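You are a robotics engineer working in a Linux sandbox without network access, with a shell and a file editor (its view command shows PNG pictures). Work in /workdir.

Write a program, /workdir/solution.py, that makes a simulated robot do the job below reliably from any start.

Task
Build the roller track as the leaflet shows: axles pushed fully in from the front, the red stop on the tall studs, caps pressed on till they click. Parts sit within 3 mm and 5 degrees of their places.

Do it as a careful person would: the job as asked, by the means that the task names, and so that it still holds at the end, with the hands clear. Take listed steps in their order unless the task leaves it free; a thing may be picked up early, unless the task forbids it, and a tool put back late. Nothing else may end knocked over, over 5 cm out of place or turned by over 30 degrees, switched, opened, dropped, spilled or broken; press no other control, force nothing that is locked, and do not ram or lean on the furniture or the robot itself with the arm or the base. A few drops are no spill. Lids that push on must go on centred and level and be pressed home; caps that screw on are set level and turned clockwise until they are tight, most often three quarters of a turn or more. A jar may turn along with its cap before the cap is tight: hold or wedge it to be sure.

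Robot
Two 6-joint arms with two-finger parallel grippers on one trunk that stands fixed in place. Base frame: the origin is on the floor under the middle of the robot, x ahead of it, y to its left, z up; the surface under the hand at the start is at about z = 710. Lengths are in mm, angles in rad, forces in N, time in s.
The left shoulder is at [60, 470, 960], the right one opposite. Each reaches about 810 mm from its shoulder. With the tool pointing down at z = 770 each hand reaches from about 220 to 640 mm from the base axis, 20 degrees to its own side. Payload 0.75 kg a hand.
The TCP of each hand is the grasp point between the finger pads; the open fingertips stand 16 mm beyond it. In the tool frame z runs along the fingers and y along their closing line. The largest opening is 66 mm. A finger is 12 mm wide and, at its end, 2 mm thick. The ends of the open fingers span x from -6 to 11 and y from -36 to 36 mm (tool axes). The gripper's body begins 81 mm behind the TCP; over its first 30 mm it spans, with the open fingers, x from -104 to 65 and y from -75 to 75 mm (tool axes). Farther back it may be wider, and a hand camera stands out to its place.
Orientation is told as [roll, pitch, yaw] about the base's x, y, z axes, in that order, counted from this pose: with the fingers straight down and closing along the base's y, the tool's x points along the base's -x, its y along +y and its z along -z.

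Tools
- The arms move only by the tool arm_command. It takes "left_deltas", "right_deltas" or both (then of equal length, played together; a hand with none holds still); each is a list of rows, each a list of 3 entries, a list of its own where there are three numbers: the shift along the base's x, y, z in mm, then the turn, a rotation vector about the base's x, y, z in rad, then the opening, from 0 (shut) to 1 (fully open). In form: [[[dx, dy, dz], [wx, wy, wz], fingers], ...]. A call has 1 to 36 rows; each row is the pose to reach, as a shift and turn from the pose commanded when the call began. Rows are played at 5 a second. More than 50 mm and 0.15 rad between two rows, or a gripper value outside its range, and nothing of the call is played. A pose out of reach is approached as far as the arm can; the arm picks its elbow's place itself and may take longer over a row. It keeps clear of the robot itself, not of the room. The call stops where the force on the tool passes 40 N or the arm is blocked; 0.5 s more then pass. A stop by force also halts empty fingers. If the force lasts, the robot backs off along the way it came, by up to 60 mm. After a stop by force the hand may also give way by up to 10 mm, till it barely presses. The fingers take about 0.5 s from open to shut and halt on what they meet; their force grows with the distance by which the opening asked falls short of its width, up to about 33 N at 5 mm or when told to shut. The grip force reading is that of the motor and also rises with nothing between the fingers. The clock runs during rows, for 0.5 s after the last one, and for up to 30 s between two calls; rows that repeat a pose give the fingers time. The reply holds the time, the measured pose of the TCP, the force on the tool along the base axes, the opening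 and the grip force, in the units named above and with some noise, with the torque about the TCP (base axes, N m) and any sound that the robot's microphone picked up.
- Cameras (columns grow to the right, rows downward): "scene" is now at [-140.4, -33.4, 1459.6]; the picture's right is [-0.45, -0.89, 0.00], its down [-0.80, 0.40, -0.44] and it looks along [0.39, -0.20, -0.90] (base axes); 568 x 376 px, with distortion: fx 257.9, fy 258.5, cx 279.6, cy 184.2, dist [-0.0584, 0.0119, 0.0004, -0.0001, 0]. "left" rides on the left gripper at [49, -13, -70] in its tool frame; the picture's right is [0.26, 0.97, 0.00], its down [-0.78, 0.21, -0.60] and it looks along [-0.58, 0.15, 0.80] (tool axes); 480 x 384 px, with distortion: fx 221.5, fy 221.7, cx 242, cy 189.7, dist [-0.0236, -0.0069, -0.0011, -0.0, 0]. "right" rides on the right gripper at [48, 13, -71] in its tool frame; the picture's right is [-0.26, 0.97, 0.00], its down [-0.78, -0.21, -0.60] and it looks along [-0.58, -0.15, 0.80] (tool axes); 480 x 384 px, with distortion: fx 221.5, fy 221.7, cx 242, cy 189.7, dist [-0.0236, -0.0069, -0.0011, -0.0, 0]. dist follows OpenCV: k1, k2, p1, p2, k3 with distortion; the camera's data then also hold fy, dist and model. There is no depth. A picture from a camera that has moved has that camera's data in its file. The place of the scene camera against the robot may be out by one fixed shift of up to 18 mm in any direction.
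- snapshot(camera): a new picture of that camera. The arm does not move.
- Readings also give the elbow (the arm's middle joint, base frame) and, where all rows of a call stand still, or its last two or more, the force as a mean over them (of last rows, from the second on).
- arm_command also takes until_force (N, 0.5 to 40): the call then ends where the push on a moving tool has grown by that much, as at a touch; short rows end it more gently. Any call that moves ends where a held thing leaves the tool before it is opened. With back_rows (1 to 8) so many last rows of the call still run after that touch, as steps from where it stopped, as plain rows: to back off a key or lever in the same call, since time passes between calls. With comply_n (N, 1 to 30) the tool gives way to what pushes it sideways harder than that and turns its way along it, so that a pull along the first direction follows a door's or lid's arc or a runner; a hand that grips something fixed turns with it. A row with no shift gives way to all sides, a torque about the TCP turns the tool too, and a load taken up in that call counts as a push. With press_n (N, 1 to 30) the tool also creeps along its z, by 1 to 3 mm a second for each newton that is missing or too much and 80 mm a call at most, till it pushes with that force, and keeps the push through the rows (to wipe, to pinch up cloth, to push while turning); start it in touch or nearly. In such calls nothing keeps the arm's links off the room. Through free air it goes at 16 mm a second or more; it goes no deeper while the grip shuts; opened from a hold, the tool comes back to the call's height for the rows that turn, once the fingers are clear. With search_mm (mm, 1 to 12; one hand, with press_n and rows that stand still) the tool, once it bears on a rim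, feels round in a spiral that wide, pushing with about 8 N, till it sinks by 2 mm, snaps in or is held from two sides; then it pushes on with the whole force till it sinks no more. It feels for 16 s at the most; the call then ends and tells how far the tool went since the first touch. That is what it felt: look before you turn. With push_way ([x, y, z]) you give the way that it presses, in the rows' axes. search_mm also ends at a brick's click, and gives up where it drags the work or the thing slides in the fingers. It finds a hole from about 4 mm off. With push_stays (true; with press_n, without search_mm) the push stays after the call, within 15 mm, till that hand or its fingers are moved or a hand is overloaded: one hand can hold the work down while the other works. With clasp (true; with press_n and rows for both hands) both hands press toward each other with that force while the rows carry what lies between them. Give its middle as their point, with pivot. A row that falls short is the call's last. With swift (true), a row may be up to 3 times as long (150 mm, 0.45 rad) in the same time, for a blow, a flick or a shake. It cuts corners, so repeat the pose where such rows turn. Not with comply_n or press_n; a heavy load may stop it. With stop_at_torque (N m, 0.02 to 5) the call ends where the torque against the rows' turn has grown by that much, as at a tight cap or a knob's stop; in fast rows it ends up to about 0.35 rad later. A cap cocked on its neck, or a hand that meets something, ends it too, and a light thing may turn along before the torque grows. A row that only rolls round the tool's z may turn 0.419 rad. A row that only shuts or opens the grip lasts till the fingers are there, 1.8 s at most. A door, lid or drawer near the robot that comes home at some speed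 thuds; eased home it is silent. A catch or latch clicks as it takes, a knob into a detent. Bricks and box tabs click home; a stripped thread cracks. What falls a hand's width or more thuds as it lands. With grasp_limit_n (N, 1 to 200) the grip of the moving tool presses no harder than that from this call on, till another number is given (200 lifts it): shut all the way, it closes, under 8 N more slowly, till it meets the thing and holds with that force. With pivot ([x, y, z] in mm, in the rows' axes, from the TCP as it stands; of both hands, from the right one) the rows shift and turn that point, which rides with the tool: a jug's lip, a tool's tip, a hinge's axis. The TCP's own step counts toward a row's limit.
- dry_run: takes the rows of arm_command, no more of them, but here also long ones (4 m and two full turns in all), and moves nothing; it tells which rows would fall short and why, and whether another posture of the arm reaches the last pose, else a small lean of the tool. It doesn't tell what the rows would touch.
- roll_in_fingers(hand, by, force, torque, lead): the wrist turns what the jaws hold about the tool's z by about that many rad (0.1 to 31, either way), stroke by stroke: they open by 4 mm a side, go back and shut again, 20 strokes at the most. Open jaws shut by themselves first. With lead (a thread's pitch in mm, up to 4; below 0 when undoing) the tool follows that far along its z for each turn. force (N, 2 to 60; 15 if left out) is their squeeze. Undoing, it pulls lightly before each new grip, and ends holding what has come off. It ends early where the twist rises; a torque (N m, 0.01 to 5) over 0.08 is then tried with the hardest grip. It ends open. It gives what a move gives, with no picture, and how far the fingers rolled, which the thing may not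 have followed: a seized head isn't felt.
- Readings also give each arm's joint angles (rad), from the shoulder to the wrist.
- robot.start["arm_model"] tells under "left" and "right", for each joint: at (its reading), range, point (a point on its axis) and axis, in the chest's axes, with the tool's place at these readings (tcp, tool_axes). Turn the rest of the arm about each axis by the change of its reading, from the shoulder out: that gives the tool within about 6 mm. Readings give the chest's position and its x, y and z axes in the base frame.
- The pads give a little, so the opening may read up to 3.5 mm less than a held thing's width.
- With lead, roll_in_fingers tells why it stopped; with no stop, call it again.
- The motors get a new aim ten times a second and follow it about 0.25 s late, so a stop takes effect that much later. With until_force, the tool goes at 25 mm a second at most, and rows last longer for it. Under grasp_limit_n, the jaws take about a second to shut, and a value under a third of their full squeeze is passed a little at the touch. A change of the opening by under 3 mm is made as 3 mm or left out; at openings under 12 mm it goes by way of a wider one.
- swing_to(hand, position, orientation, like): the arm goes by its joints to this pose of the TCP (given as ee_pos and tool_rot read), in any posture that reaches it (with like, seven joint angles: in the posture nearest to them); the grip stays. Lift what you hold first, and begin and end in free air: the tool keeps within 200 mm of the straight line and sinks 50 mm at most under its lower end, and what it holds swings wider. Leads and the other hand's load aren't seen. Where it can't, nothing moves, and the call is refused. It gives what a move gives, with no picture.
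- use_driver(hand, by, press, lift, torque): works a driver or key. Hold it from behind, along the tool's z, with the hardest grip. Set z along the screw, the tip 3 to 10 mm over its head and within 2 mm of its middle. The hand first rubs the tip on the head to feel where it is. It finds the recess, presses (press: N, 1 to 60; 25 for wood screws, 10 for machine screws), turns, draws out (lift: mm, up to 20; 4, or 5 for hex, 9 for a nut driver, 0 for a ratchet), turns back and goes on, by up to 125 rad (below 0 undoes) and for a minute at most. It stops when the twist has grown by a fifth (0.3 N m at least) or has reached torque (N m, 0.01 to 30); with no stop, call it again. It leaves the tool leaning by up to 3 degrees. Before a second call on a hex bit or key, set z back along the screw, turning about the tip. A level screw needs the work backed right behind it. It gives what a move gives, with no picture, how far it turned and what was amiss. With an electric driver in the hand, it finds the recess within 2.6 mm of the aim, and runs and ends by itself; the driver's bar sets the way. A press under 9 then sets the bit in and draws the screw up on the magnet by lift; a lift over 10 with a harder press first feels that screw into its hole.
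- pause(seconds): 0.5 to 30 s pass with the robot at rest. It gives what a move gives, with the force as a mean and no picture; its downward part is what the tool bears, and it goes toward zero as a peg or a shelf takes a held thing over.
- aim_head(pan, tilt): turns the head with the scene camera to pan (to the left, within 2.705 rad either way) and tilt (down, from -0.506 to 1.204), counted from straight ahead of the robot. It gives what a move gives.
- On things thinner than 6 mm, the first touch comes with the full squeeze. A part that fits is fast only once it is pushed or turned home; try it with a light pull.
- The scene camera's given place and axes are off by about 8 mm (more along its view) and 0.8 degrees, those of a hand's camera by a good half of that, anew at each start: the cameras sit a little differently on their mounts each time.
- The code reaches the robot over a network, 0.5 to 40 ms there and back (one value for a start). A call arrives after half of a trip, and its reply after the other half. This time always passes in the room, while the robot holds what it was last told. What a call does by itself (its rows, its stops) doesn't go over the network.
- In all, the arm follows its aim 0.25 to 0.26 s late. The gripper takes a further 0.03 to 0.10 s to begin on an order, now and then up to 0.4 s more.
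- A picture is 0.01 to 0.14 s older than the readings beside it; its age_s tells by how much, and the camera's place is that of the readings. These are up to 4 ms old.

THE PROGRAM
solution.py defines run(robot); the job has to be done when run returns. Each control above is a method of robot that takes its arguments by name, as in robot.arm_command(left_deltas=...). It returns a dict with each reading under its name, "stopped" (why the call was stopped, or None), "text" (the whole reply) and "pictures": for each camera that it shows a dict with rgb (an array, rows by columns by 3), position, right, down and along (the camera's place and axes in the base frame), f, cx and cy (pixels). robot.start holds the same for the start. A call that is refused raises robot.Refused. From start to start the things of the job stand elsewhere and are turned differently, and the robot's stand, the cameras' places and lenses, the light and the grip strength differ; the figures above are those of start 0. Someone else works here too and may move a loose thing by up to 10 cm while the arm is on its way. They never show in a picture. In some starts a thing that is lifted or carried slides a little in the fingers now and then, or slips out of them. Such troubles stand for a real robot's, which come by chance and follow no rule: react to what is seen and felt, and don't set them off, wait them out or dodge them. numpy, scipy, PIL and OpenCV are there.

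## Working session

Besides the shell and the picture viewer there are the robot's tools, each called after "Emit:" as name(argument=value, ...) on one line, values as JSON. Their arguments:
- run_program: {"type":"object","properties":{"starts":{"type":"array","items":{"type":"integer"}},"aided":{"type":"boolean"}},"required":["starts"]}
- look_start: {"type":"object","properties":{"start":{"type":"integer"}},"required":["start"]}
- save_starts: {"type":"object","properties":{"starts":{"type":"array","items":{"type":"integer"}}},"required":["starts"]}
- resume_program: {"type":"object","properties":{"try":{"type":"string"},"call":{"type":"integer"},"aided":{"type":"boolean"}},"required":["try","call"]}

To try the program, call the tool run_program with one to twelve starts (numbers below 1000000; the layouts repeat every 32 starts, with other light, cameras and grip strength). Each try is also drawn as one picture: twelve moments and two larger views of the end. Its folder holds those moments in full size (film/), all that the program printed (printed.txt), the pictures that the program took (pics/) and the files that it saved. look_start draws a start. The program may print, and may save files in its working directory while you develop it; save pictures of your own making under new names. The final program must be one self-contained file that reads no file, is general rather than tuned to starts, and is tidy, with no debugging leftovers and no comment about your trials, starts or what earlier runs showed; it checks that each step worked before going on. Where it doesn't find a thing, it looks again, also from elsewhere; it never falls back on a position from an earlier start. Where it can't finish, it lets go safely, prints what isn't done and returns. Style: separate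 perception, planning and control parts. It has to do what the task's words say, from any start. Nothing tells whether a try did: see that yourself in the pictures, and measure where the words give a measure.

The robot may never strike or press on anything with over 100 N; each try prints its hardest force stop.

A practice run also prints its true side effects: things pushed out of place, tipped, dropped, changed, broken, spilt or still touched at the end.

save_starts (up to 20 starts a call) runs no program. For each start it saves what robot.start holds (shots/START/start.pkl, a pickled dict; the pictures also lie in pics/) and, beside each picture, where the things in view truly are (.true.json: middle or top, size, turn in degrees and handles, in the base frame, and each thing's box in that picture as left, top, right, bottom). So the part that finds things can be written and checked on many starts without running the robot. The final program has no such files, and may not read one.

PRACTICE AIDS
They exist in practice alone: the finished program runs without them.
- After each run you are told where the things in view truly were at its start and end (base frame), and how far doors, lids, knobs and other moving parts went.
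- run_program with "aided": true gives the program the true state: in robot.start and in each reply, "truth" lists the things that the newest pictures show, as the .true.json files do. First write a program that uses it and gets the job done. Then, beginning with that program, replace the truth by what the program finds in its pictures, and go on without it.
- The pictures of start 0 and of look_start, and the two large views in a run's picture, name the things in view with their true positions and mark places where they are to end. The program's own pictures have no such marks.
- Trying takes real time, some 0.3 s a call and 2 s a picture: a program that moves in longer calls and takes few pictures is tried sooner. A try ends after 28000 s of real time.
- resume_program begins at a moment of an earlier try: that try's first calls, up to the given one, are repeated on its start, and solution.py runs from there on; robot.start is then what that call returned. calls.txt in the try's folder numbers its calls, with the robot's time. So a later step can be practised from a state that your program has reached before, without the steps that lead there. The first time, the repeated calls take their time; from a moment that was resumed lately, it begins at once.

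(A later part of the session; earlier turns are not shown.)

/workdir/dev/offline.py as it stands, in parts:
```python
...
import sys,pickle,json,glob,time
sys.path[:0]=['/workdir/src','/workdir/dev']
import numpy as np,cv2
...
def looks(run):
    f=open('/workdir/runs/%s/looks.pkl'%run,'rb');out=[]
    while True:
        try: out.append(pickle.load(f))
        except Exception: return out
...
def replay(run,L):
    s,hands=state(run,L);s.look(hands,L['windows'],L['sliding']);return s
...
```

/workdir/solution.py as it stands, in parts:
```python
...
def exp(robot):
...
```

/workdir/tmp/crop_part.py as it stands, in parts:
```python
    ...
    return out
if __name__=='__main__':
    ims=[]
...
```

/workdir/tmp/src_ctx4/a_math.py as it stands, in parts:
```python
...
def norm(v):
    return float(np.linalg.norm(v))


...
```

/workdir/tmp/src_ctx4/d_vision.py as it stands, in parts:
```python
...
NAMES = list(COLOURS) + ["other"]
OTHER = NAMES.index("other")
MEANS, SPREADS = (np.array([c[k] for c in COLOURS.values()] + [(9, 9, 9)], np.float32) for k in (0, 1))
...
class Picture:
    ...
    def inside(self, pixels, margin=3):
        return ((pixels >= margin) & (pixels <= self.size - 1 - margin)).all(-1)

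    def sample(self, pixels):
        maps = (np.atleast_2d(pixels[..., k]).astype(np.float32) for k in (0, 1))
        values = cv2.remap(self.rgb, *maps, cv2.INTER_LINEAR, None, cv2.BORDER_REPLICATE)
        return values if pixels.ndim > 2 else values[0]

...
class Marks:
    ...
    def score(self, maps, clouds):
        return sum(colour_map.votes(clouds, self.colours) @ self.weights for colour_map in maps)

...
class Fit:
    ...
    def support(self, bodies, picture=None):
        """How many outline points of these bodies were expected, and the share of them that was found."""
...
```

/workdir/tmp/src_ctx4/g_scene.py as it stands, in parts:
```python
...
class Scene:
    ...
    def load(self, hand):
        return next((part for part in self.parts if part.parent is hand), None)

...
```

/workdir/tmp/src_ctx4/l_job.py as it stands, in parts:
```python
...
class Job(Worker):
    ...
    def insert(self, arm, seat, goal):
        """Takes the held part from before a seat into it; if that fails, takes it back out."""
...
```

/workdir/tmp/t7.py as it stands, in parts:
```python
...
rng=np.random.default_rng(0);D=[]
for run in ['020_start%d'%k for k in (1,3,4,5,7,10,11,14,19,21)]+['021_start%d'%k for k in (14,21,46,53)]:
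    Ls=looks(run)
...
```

View /workdir/tmp/m.png

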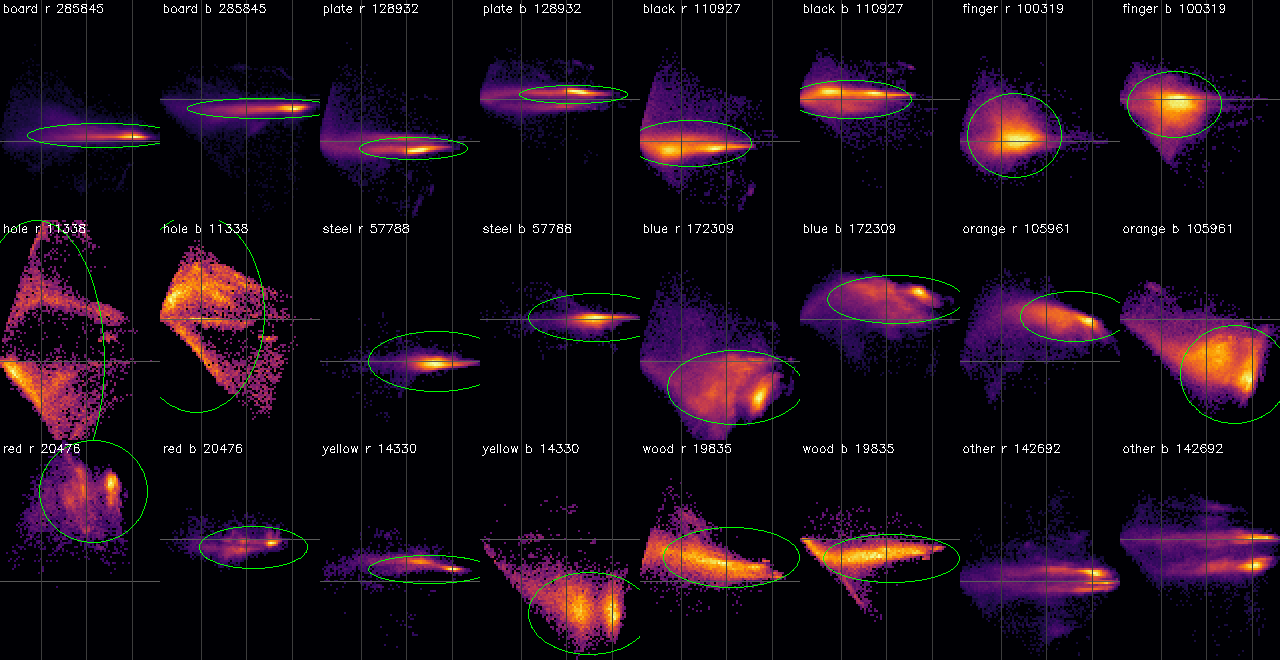

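```bash
cd /workdir; cat > tmp/t9.py <<'EOF'
import sys;sys.path.insert(0,'/workdir/dev')
from offline import *
rng=np.random.default_rng(0);P=[];T=[];W=6
for run in ['020_start%d'%k for k in (1,3,4,5,7,10,11,14,19,21)]+['021_start%d'%k for k in (14,21,46,53)]:
    Ls=looks(run);caps=[i for i,L in enumerate(Ls) if any(p[3] and p[0]=='cap' for p in L['parts'])]
    for i in list(rng.permutation(len(Ls))[:40])+list(rng.permutation(caps)[:14].astype(int)):
        s=replay(run,Ls[i])
        if s.fit.support([s.kit]+s.parts)[1]<0.6: continue
        for e in s.fit.edges:
            pic=e.picture;px=e.found+e.normal*e.residual[:,None];off=rng.uniform(-4,4,len(px))
            held=np.array([isinstance(b,Part) and b.parent is not None for b in e.bodies])[e.owner]
            keep=(rng.random(len(px))<np.where(held|np.isin(e.inner,[8,9]),0.8,0.08))&pic.inside(px,14)
            if not keep.any(): continue
            steps=np.arange(-2*W-7,2*W+8)/2;n=e.normal[keep];line=(px[keep]-off[keep,None]*n)[:,None]+steps[None,:,None]*n[:,None];side=(n[:,::-1]*[0.8,-0.8])[:,None]
            S={k:pic.sample(line+k*side) for k in (-2,-1,0,1,2)}
            P.append(np.stack([(S[-1]+S[0]+S[1])/3,sum(S.values())/5],1).astype(np.float16));T.append(np.c_[e.inner,e.outer,e.crease,held,off][keep])
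np.savez('tmp/prof.npz',P=np.vstack(P),T=np.vstack(T));print(sum(map(len,T)))
EOF
time python3 tmp/t9.py; cat > tmp/t10.py <<'EOF'
import sys;sys.path.insert(0,'/workdir/dev')
from offline import *
import d_vision
Z_=np.load('tmp/prof.npz');P,T=Z_['P'],Z_['T'];sel=np.random.default_rng(0).random(len(T))<0.6;P,T=P[sel].astype('f4'),T[sel];I,O=T[:,0].astype(int),T[:,1].astype(int);W=6
def like(rgb,colour,knee=1.5,noise=0.35,dark=2.5,power=3):
    logs=np.log(np.maximum(rgb,0)+8);L=np.log(rgb.mean(-1)+8);m,s=MEANS[colour],SPREADS[colour]
    fade=np.clip((L-2.1)/knee,0,1) if knee else 1;g=noise*np.exp(2.1-L)
    d=((logs[...,0]-logs[...,1]-fade*m[...,0])**2/(s[...,0]**2+g*g)+(logs[...,2]-logs[...,1]-fade*m[...,1])**2/(s[...,1]**2+g*g)+((L-m[...,2])/s[...,2]/np.where(L<m[...,2],dark,1))**2)
    return 1/(1+(d/9)**power)
def match(lk,wide=0,floor=2.5,span=8,rel=0,chroma=4,way=0,cut=0.2,pw=0.3,gap=2):
    profile=P[:,wide];N=profile.shape[1];c=slice(7,N-7);g=int(2*gap)
    inner,outer=profile[:,7-g:N-7-g],profile[:,7+g:N-7+g]
    suits=lk(inner,I[:,None])*np.where(O[:,None]==OTHER,1-lk(outer,I[:,None]),lk(outer,O[:,None]))
    profile=profile[:,2:-2]
    slope=(profile[:,6:-2]+profile[:,5:-3]-profile[:,3:-5]-profile[:,2:-6])/3
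    grey=slope.mean(-1,keepdims=True);slope=np.sqrt(grey[...,0]**2+chroma*((slope-grey)**2).mean(-1))
    if rel: slope=slope*(60/(profile[:,4:-4].mean(-1)+20))**rel
    before,here,after=slope[:,:-2],slope[:,1:-1],slope[:,2:]
    if way:
        f=lambda v:(lambda l:np.stack([l[...,0]-l[...,1],l[...,2]-l[...,1],np.log(v.mean(-1)+8)],-1))(np.log(np.maximum(v,0)+8))
        w=np.array([1,0.7,way],'f4');d=(f(outer)-f(inner))*w;e=((MEANS[O]-MEANS[I])*w)[:,None]
        cos=(d*e).sum(-1)/(np.linalg.norm(d,axis=-1)*np.linalg.norm(e,axis=-1)+1e-6)
        suits=suits*np.where(((O==OTHER)|(O==I))[:,None],1,np.clip(cos*1.5+0.1,0,1))
    strength=np.clip((here-floor)/span,0,1)*((here>=before)&(here>after))*suits
    steps=np.arange(-2*W,2*W+1)/2;score=strength*here**pw*np.exp(-0.5*(steps/W)**2)
    at=np.arange(len(score)),score.argmax(1);q=np.where(strength[at]>cut,strength[at],0);ok=np.abs(steps[at[1]]-T[:,4])<1.3
    return q,ok
groups=[(n,(I==NAMES.index(n))&(T[:,3]==h)) for n,h in (('board',0),('plate',0),('black',0),('finger',0),('hole',0),('steel',0),('blue',0),('orange',0),('yellow',0),('blue',1),('orange',1),('black',1),('steel',1),('yellow',1))]
def report(name,q,ok):
    print('%-22s'%name,' '.join('%2.0f/%-3.0f'%(100*((q>0)&ok)[m].mean(),100*((q>0)&~ok)[m].mean()) for n,m in groups),' w: %.3f %.3f'%(np.mean([(q*ok)[m].mean() for n,m in groups]),np.mean([(q*~ok)[m].mean() for n,m in groups])))
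if __name__=='__main__':
    print(' '*22,' '.join('%-6s'%n for n,m in groups))
    report('old',*match(d_vision.likeness))
    report('like',*match(like))
    report('like dark1.6',*match(lambda a,b:like(a,b,dark=1.6)))
    report('like way.3',*match(like,way=0.3))
    report('like way.15',*match(like,way=0.15))
    report('like way.3 rel',*match(like,way=0.3,rel=0.7))
    report('like way.3 rel wide',*match(like,way=0.3,rel=0.7,wide=1))
    report('.. chroma9',*match(like,way=0.3,rel=0.7,wide=1,chroma=9))
    report('.. gap1.5',*match(like,way=0.3,rel=0.7,wide=1,gap=1.5))
    report('.. gap2.5',*match(like,way=0.3,rel=0.7,wide=1,gap=2.5))
    report('.. pw.7',*match(like,way=0.3,rel=0.7,wide=1,pw=0.7))
EOF
time python3 tmp/t10.py
```

```text
100911
                       board  plate  black  finger hole   steel  blue   orange yellow blue   orange black  steel  yellow
old                    87/9   55/17  72/10  77/7   80/11  63/34  76/6   75/3   86/1   79/8   54/2   56/11  54/39  38/2    w: 0.536 0.088
like                   83/10  74/18  77/13  79/8   82/13  60/35  83/7   89/5   94/2   84/9   76/6   59/11  53/39  71/6    w: 0.627 0.103
like dark1.6           84/10  74/18  76/12  79/8   82/12  61/36  82/7   89/4   93/2   84/9   74/5   59/11  53/39  69/5    w: 0.614 0.100
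like way.3             83/10  68/17  75/11  78/7   50/14  60/33  79/7   90/5   94/2   83/8   74/5   56/10  48/41  64/7    w: 0.586 0.093
like way.15            83/10  66/18  75/10  77/7   37/15  66/28  80/7   89/5   94/2   83/9   74/6   56/9   52/38  64/7    w: 0.588 0.091
like way.3 rel         80/10  69/23  77/13  79/9   52/14  58/34  81/8   90/6   95/3   83/8   74/8   61/15  46/42  68/13   w: 0.585 0.105
like way.3 rel wide    80/10  69/23  77/13  79/9   52/13  58/33  81/8   90/6   95/3   84/8   74/8   60/14  47/41  68/12   w: 0.585 0.103
.. chroma9             84/9   69/24  77/13  79/9   53/14  60/32  81/8   90/6   95/2   85/8   75/9   61/16  48/40  70/14   w: 0.611 0.108
.. gap1.5              78/10  63/24  77/13  78/9   49/14  57/35  80/7   87/6   93/2   83/8   70/8   60/14  45/41  67/11   w: 0.547 0.101
.. gap2.5              81/10  72/21  76/13  78/9   55/13  58/33  80/8   90/6   95/3   84/8   76/8   61/14  47/41  67/12   w: 0.596 0.104
.. pw.7                80/10  69/22  76/14  78/9   52/13  57/34  80/8   90/6   94/3   83/9   74/8   61/14  45/42  68/12   w: 0.582 0.104
real	1m51.716s
user	1m49.624s
sys	0m1.519s

real	0m4.564s
user	0m4.255s
sys	0m0.248s
```

```bash
cd /workdir; wc -l src/*.py; cat src/a_math.py src/b_solids.py src/c_model.py
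```

```text
   64 src/a_math.py
  108 src/b_solids.py
   89 src/c_model.py
  330 src/d_vision.py
   77 src/e_chain.py
   72 src/f_hand.py
  286 src/g_scene.py
  111 src/h_space.py
  150 src/i_plan.py
  123 src/j_arm.py
  195 src/k_robot.py
  242 src/l_job.py
 1847 total
from collections import namedtuple
from itertools import product, takewhile

import cv2
import numpy as np
from scipy.linalg import block_diag
from scipy.spatial import ConvexHull, cKDTree
from scipy.spatial.transform import Rotation

cv2.setNumThreads(1)
X, Y, Z = np.eye(3)
DEG = np.pi / 180


def norm(v):
    return float(np.linalg.norm(v))


def unit(v):
    return np.asarray(v, float) / norm(v)


def rot(w):
    """Rotation matrix of a rotation vector."""
    return cv2.Rodrigues(np.asarray(w, float))[0]


def rotvec(r):
    return Rotation.from_matrix(r).as_rotvec()


def pose(p=(0, 0, 0), r=None):
    t = np.eye(4)
    t[:3, 3] = p
    if r is not None:
        t[:3, :3] = r
    return t


def inv(t):
    return pose(-t[:3, 3] @ t[:3, :3], t[:3, :3].T)


def apply(t, points):
    return np.asarray(points, float) @ t[:3, :3].T + t[:3, 3]


def nudged(t, step):
    """The pose shifted by step[:3] and turned about its own origin by step[3:], in its parent's axes."""
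    return pose(t[:3, 3] + step[:3], rot(step[3:]) @ t[:3, :3])


def shifted(t, shift):
    return pose(t[:3, 3] + shift, t[:3, :3])


def gap(goal, t):
    """The step for which nudged(t, step) is the goal."""
    return np.r_[goal[:3, 3] - t[:3, 3], rotvec(goal[:3, :3] @ t[:3, :3].T)]


def spread(mm, deg):
    """Covariance of a pose from its standard deviations."""
    return np.diag(np.r_[np.ones(3) * mm, np.ones(3) * deg * DEG] ** 2)
from a_math import *


class Solid:
    """A convex piece of one colour, with points sampled along its edges."""

    def __init__(self, corners, colour, traced=True):
        self.corners = np.array(corners, float)
        self.colour, self.traced = colour, traced
        hull = ConvexHull(self.corners)
        planes, face = np.unique(hull.equations.round(4) + 0.0, axis=0, return_inverse=True)
        self.normals, self.offsets = planes[:, :3], planes[:, 3]
        self.low, self.high = self.corners.min(0), self.corners.max(0)
        self.centre = (self.low + self.high) / 2
        self.radius = np.linalg.norm(self.corners - self.centre, axis=1).max()
        points, tangents, faces = [], [], []
        for i, j, k in ((i, j, k) for i, near in enumerate(hull.neighbors) for k, j in enumerate(near) if j > i):
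            if self.normals[face[i]] @ self.normals[face[j]] > 0.9999:
                continue
            a, b = self.corners[np.delete(hull.simplices[i], k)]
            n = int(norm(b - a) / 1.5) + 1
            points += [a + (b - a) * (s + 0.5) / n for s in range(n)]
            tangents += [unit(b - a)] * n
            faces += [(face[i], face[j])] * n
        self.points, self.tangents, self.faces = np.array(points), np.array(tangents), np.array(faces)
        first, second = self.normals[self.faces[:, 0]], self.normals[self.faces[:, 1]]
        self.outward = first + second
        self.sharp = (first * second).sum(1) < 0.3

    def outline(self, eye):
        """Indices of the edge points seen from the eye, and which of them are creases."""
        facing = (self.normals @ eye + self.offsets > 0)[self.faces]
        crease = facing.all(1) & self.sharp
        seen = np.flatnonzero((facing[:, 0] != facing[:, 1]) | crease)
        return seen, crease[seen]

    def hit(self, eye, rays):
        """Indices of the unit rays that come near the solid, and the distance to it along each (infinite: a miss)."""
        to_centre = self.centre - eye
        tangent = to_centre @ to_centre - self.radius ** 2
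        near = np.flatnonzero(rays @ to_centre > (tangent ** 0.5 if tangent > 0 else -np.inf))
        if not len(near):
            return near, near
        slope = self.normals @ rays[near].T
        t = -(self.normals @ eye + self.offsets)[:, None] / np.where(np.abs(slope) < 1e-9, 1e-9, slope)
        enter, leave = np.where(slope < 0, t, -np.inf).max(0), np.where(slope >= 0, t, np.inf).min(0)
        return near, np.where((enter < leave) & (enter > 0), enter, np.inf)

    def clearance(self, points):
        """How far each point lies outside the solid, at the least; negative inside."""
        beyond = np.linalg.norm(points - np.clip(points, self.low, self.high), axis=1)
        return np.maximum((points @ self.normals.T + self.offsets).max(1), np.where(beyond > 0, beyond, -np.inf))

    def skin(self, spacing):
        """Points spread over the surface."""
        points = [self.corners]
        for a, b, c in self.corners[ConvexHull(self.corners).simplices]:
            n = int(max(norm(b - a), norm(c - a), norm(c - b)) * 3 / spacing) + 1
            u, v = np.mgrid[0:n + 1, 0:n + 1].reshape(2, -1, 1) / n
            points.append((a + u * (b - a) + v * (c - a))[(u + v)[:, 0] <= 1])
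        points = np.vstack(points)
        outermost = points[np.argsort(-np.linalg.norm(points - self.corners.mean(0), axis=1))]
        return outermost[np.unique(outermost // spacing, axis=0, return_index=True)[1]]

    def shell(self, outward, spacing=None):
        """Points about so far outside the surface; some dozens unless their spacing is given."""
        scale = np.maximum(1 + 2 * outward / (self.high - self.low), 0.3)
        return self.centre + (self.skin(spacing or self.radius / 8 + 4) - self.centre) * scale


def box(xs, ys, zs, colour, traced=False):
    return Solid([(x, y, z) for x in xs for y in ys for z in zs], colour, traced)


def turned(axis, profile, centre, colour, traced=True):
    """A round solid; the profile lists (place along the axis, radius)."""
    sides = 24 if max(r for _, r in profile) > 6 else 12
    u = unit(np.cross(axis, Z if abs(axis[2]) < 0.5 else X))
    angles = np.arange(sides) * 2 * np.pi / sides
    ring = (np.outer(np.cos(angles), u) + np.outer(np.sin(angles), np.cross(axis, u))) / np.sinc(1 / sides)
    return Solid(np.vstack([ring * r + axis * s for s, r in profile]) + centre, colour, traced)


def hole(normal, radius, centre):
    """The dark mouth of a hole, as a thin disc on a face."""
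    return turned(normal, [(-0.05, radius), (0.05, radius)], centre, "hole")


class Frame:
    """A rigid thing. Its pose in its parent is known to within cov; with no cov it is taken as exact."""

    def __init__(self, local, cov=None, parent=None, solids=()):
        self.local, self.cov, self.parent, self.solids = local, cov, parent, solids

    @property
    def world(self):
        return self.local if self.parent is None else self.parent.world @ self.local

    @property
    def lineage(self):
        return [self] + (self.parent.lineage if self.parent else [])

    def freedom(self):
        """The frame that this estimate places, and how a step of the estimate moves that frame."""
        return self, np.eye(6)

    def nudge(self, step):
        self.local = nudged(self.local, step)
from b_solids import *

# The kit's frame has its origin on the board under the middle of the base plate; x to the back, y to the left.
TABLE_TOP, PLATE_TOP, RAIL_TOP, STOP_TOP = -12, 12, 54, 76
STUD_X, STUD_Y, STUD_OVERHANG = 48, 143.1, 10.2
SLOTS = (np.arange(6) - 2.5) * 42
AXLE_HEIGHT = 42.2
BOARD = box((-204.6, 119.2), (-350, 350), (TABLE_TOP, 0), "board", True)
RUNNERS = [pose((x, y, 15)) for x in (-129.5, -17.5) for y in (200, 258, 316)]
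SADDLES = [pose((x, y, 12.3)) for x in (-114, 38) for y in (-215, -265, -315)]
# The fingers in the tool's frame: the x of their middle, the z of their ends, and their widest opening.
FINGER_X, FINGER_END, WIDEST = 3.5, 16, 66


def kit_solids():
    solids = [BOARD, box((-62, 62), (-159.5, 159.5), (0, PLATE_TOP), "plate", True)]
    for x in (-STUD_X, STUD_X):
        for y, top in ((STUD_Y, RAIL_TOP), (-STUD_Y, STOP_TOP)):
            solids.append(turned(Z, [(PLATE_TOP, 3), (top + STUD_OVERHANG, 3)], (x, y, 0), "steel", False))
    for x in (-24, 24):
        solids.append(box((x - 2.85, x + 2.85), (-131, 131), (PLATE_TOP, 25.8), "black", True))
        for y in np.arange(-3, 4) * 42:
            solids.append(Solid([(x + a * 2.85, y + b * half, z) for a in (-1, 1) for b in (-1, 1)
                                 for half, z in ((5.05, 25.8), (5.05, 42.5), (1, 47.1))], "black"))
    for x, y, _ in (runner[:3, 3] for runner in RUNNERS):
        solids.append(box((x - 32, x + 32), (y - 13, y + 13), (0, 3.5), "wood"))
    for x, y, _ in (saddle[:3, 3] for saddle in SADDLES):
        solids += [box((x + at - 4, x + at + 4), (y - 9.5, y + 9.5), (0, 11), "wood") for at in (-35, 42)]
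    return solids


def room_solids():
    """The table, the leaflet on its stand, and the back of the table, which the hands keep out of."""
    leaflet = [(x, y, z) for y in (-212, 212) for x, z in ((126, TABLE_TOP), (280, 256), (325, TABLE_TOP))]
    return [box((-400, 600), (-600, 900), (-60, TABLE_TOP), "other"), Solid(leaflet, "other", False),
            box((150, 600), (370, 900), (TABLE_TOP, 300), "other")]


def finger_solids(side):
    """One finger, with its pad at y = 0."""
    tip = [(x, y, FINGER_END) for x in (-4.9, 4.9) for y in (0, 1.8)]
    wedge = tip + [(19.5, 5, -33.6), (15.4, 24.5, -36), (-23.3, 5, -36), (-23.3, 20, -36)]
    knuckle = [(x, y, z) for y in (7, 23.5)
               for x, z in ((17, -34), (27, -45), (28, -55), (22, -66), (16, -85), (-20, -85), (-24, -36))]
    return [Solid(np.multiply(corners, (1, side, 1)) + FINGER_X * X, "finger", corners is wedge)
            for corners in (wedge, knuckle)]


def hand_solids():
    """The slide that carries the fingers, the motor behind it, and the bracket."""
    return [box((-30, 32), (-75, 75), (-111, -81), "other"), box((-32, 32), (-32, 32), (-200, -111), "other"),
            box((-104, -32), (-34, 34), (-155, -100), "other")]


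def camera_solid():
    return box((32, 66), (-24, 24), (-98, -66), "other")


class Kind:
    """A kind of part: its shape, how it rests, how it is gripped, and the points that have to line up with its seat."""

    def __init__(self, name, count, solids, rest, width, closing, grips, depth, keys, axis=None):
        self.name, self.count, self.solids, self.axis = name, count, solids, axis
        self.rest, self.width, self.length = rest, width, max((s.high - s.low).max() for s in solids)
        self.closing, self.grips, self.depth = closing, np.array(grips, float), depth
        self.keys = np.array(keys, float)
        self.filled = [solid for solid in solids if solid.colour != "hole"]
        self.skin = np.vstack([solid.skin(8) for solid in self.filled])


RAIL = Kind("rail", 2, [box((-7, 7), (-155, 155), (-21, 21), "blue", True)]
            + [hole(Z, 3.5, (0, y, 21)) for y in (-STUD_Y, STUD_Y)]
            + [hole(X, 4, (x, y, AXLE_HEIGHT - PLATE_TOP - 21)) for x in (-7, 7) for y in SLOTS],
            rest=pose(21 * Z), width=14, closing=X, grips=[(0, 0, 10)], depth=12,
            keys=[(0, -STUD_Y, -21), (0, STUD_Y, -21)])
STOP = Kind("stop", 1, [box((-10, 10), (-59, 59), (-11, 11), "red", True)]
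            + [hole(Z, 3.5, (0, y, 11)) for y in (-STUD_X, STUD_X)],
            rest=pose(11 * Z), width=20, closing=X, grips=[(0, y, 3) for y in (0, -20, 20, -35, 35)], depth=8,
            keys=[(0, -STUD_X, -11), (0, STUD_X, -11)])
ROLLER = Kind("roller", 6, [turned(X, [(-40, 15), (40, 15)], (0, 0, 0), "orange")]
              + [hole(X, 4.2, (x, 0, 0)) for x in (-40, 40)],
              rest=pose(15 * Z), width=30, closing=Y, grips=[(0, 0, 0)], depth=5.5, keys=[(-40, 0, 0), (40, 0, 0)], axis=X)
AXLE = Kind("axle", 6, [turned(X, [(-63.5, 8), (-51.4, 8)], (0, 0, 0), "black"),
                        turned(X, [(-51.4, 3.2), (60.5, 3.2), (62.5, 2.3), (63.5, 0.8)], (0, 0, 0), "steel")],
            rest=pose(5.8 * Z, rot(2.45 * DEG * Y)), width=16, closing=Y, grips=[(-59, 0, 0)], depth=6,
            keys=[(63.5, 0, 0), (0, 0, 0)], axis=X)
CAP = Kind("cap", 4, [turned(Z, [(-8.5, 9), (6, 9), (8.5, 6.5)], (0, 0, 0), "yellow")],
           rest=pose(8.5 * Z), width=18, closing=Y, grips=[(0, 0, 1)], depth=5, keys=[(0, 0, -8.5)], axis=Z)
KINDS = (ROLLER, RAIL, STOP, CAP, AXLE)
```

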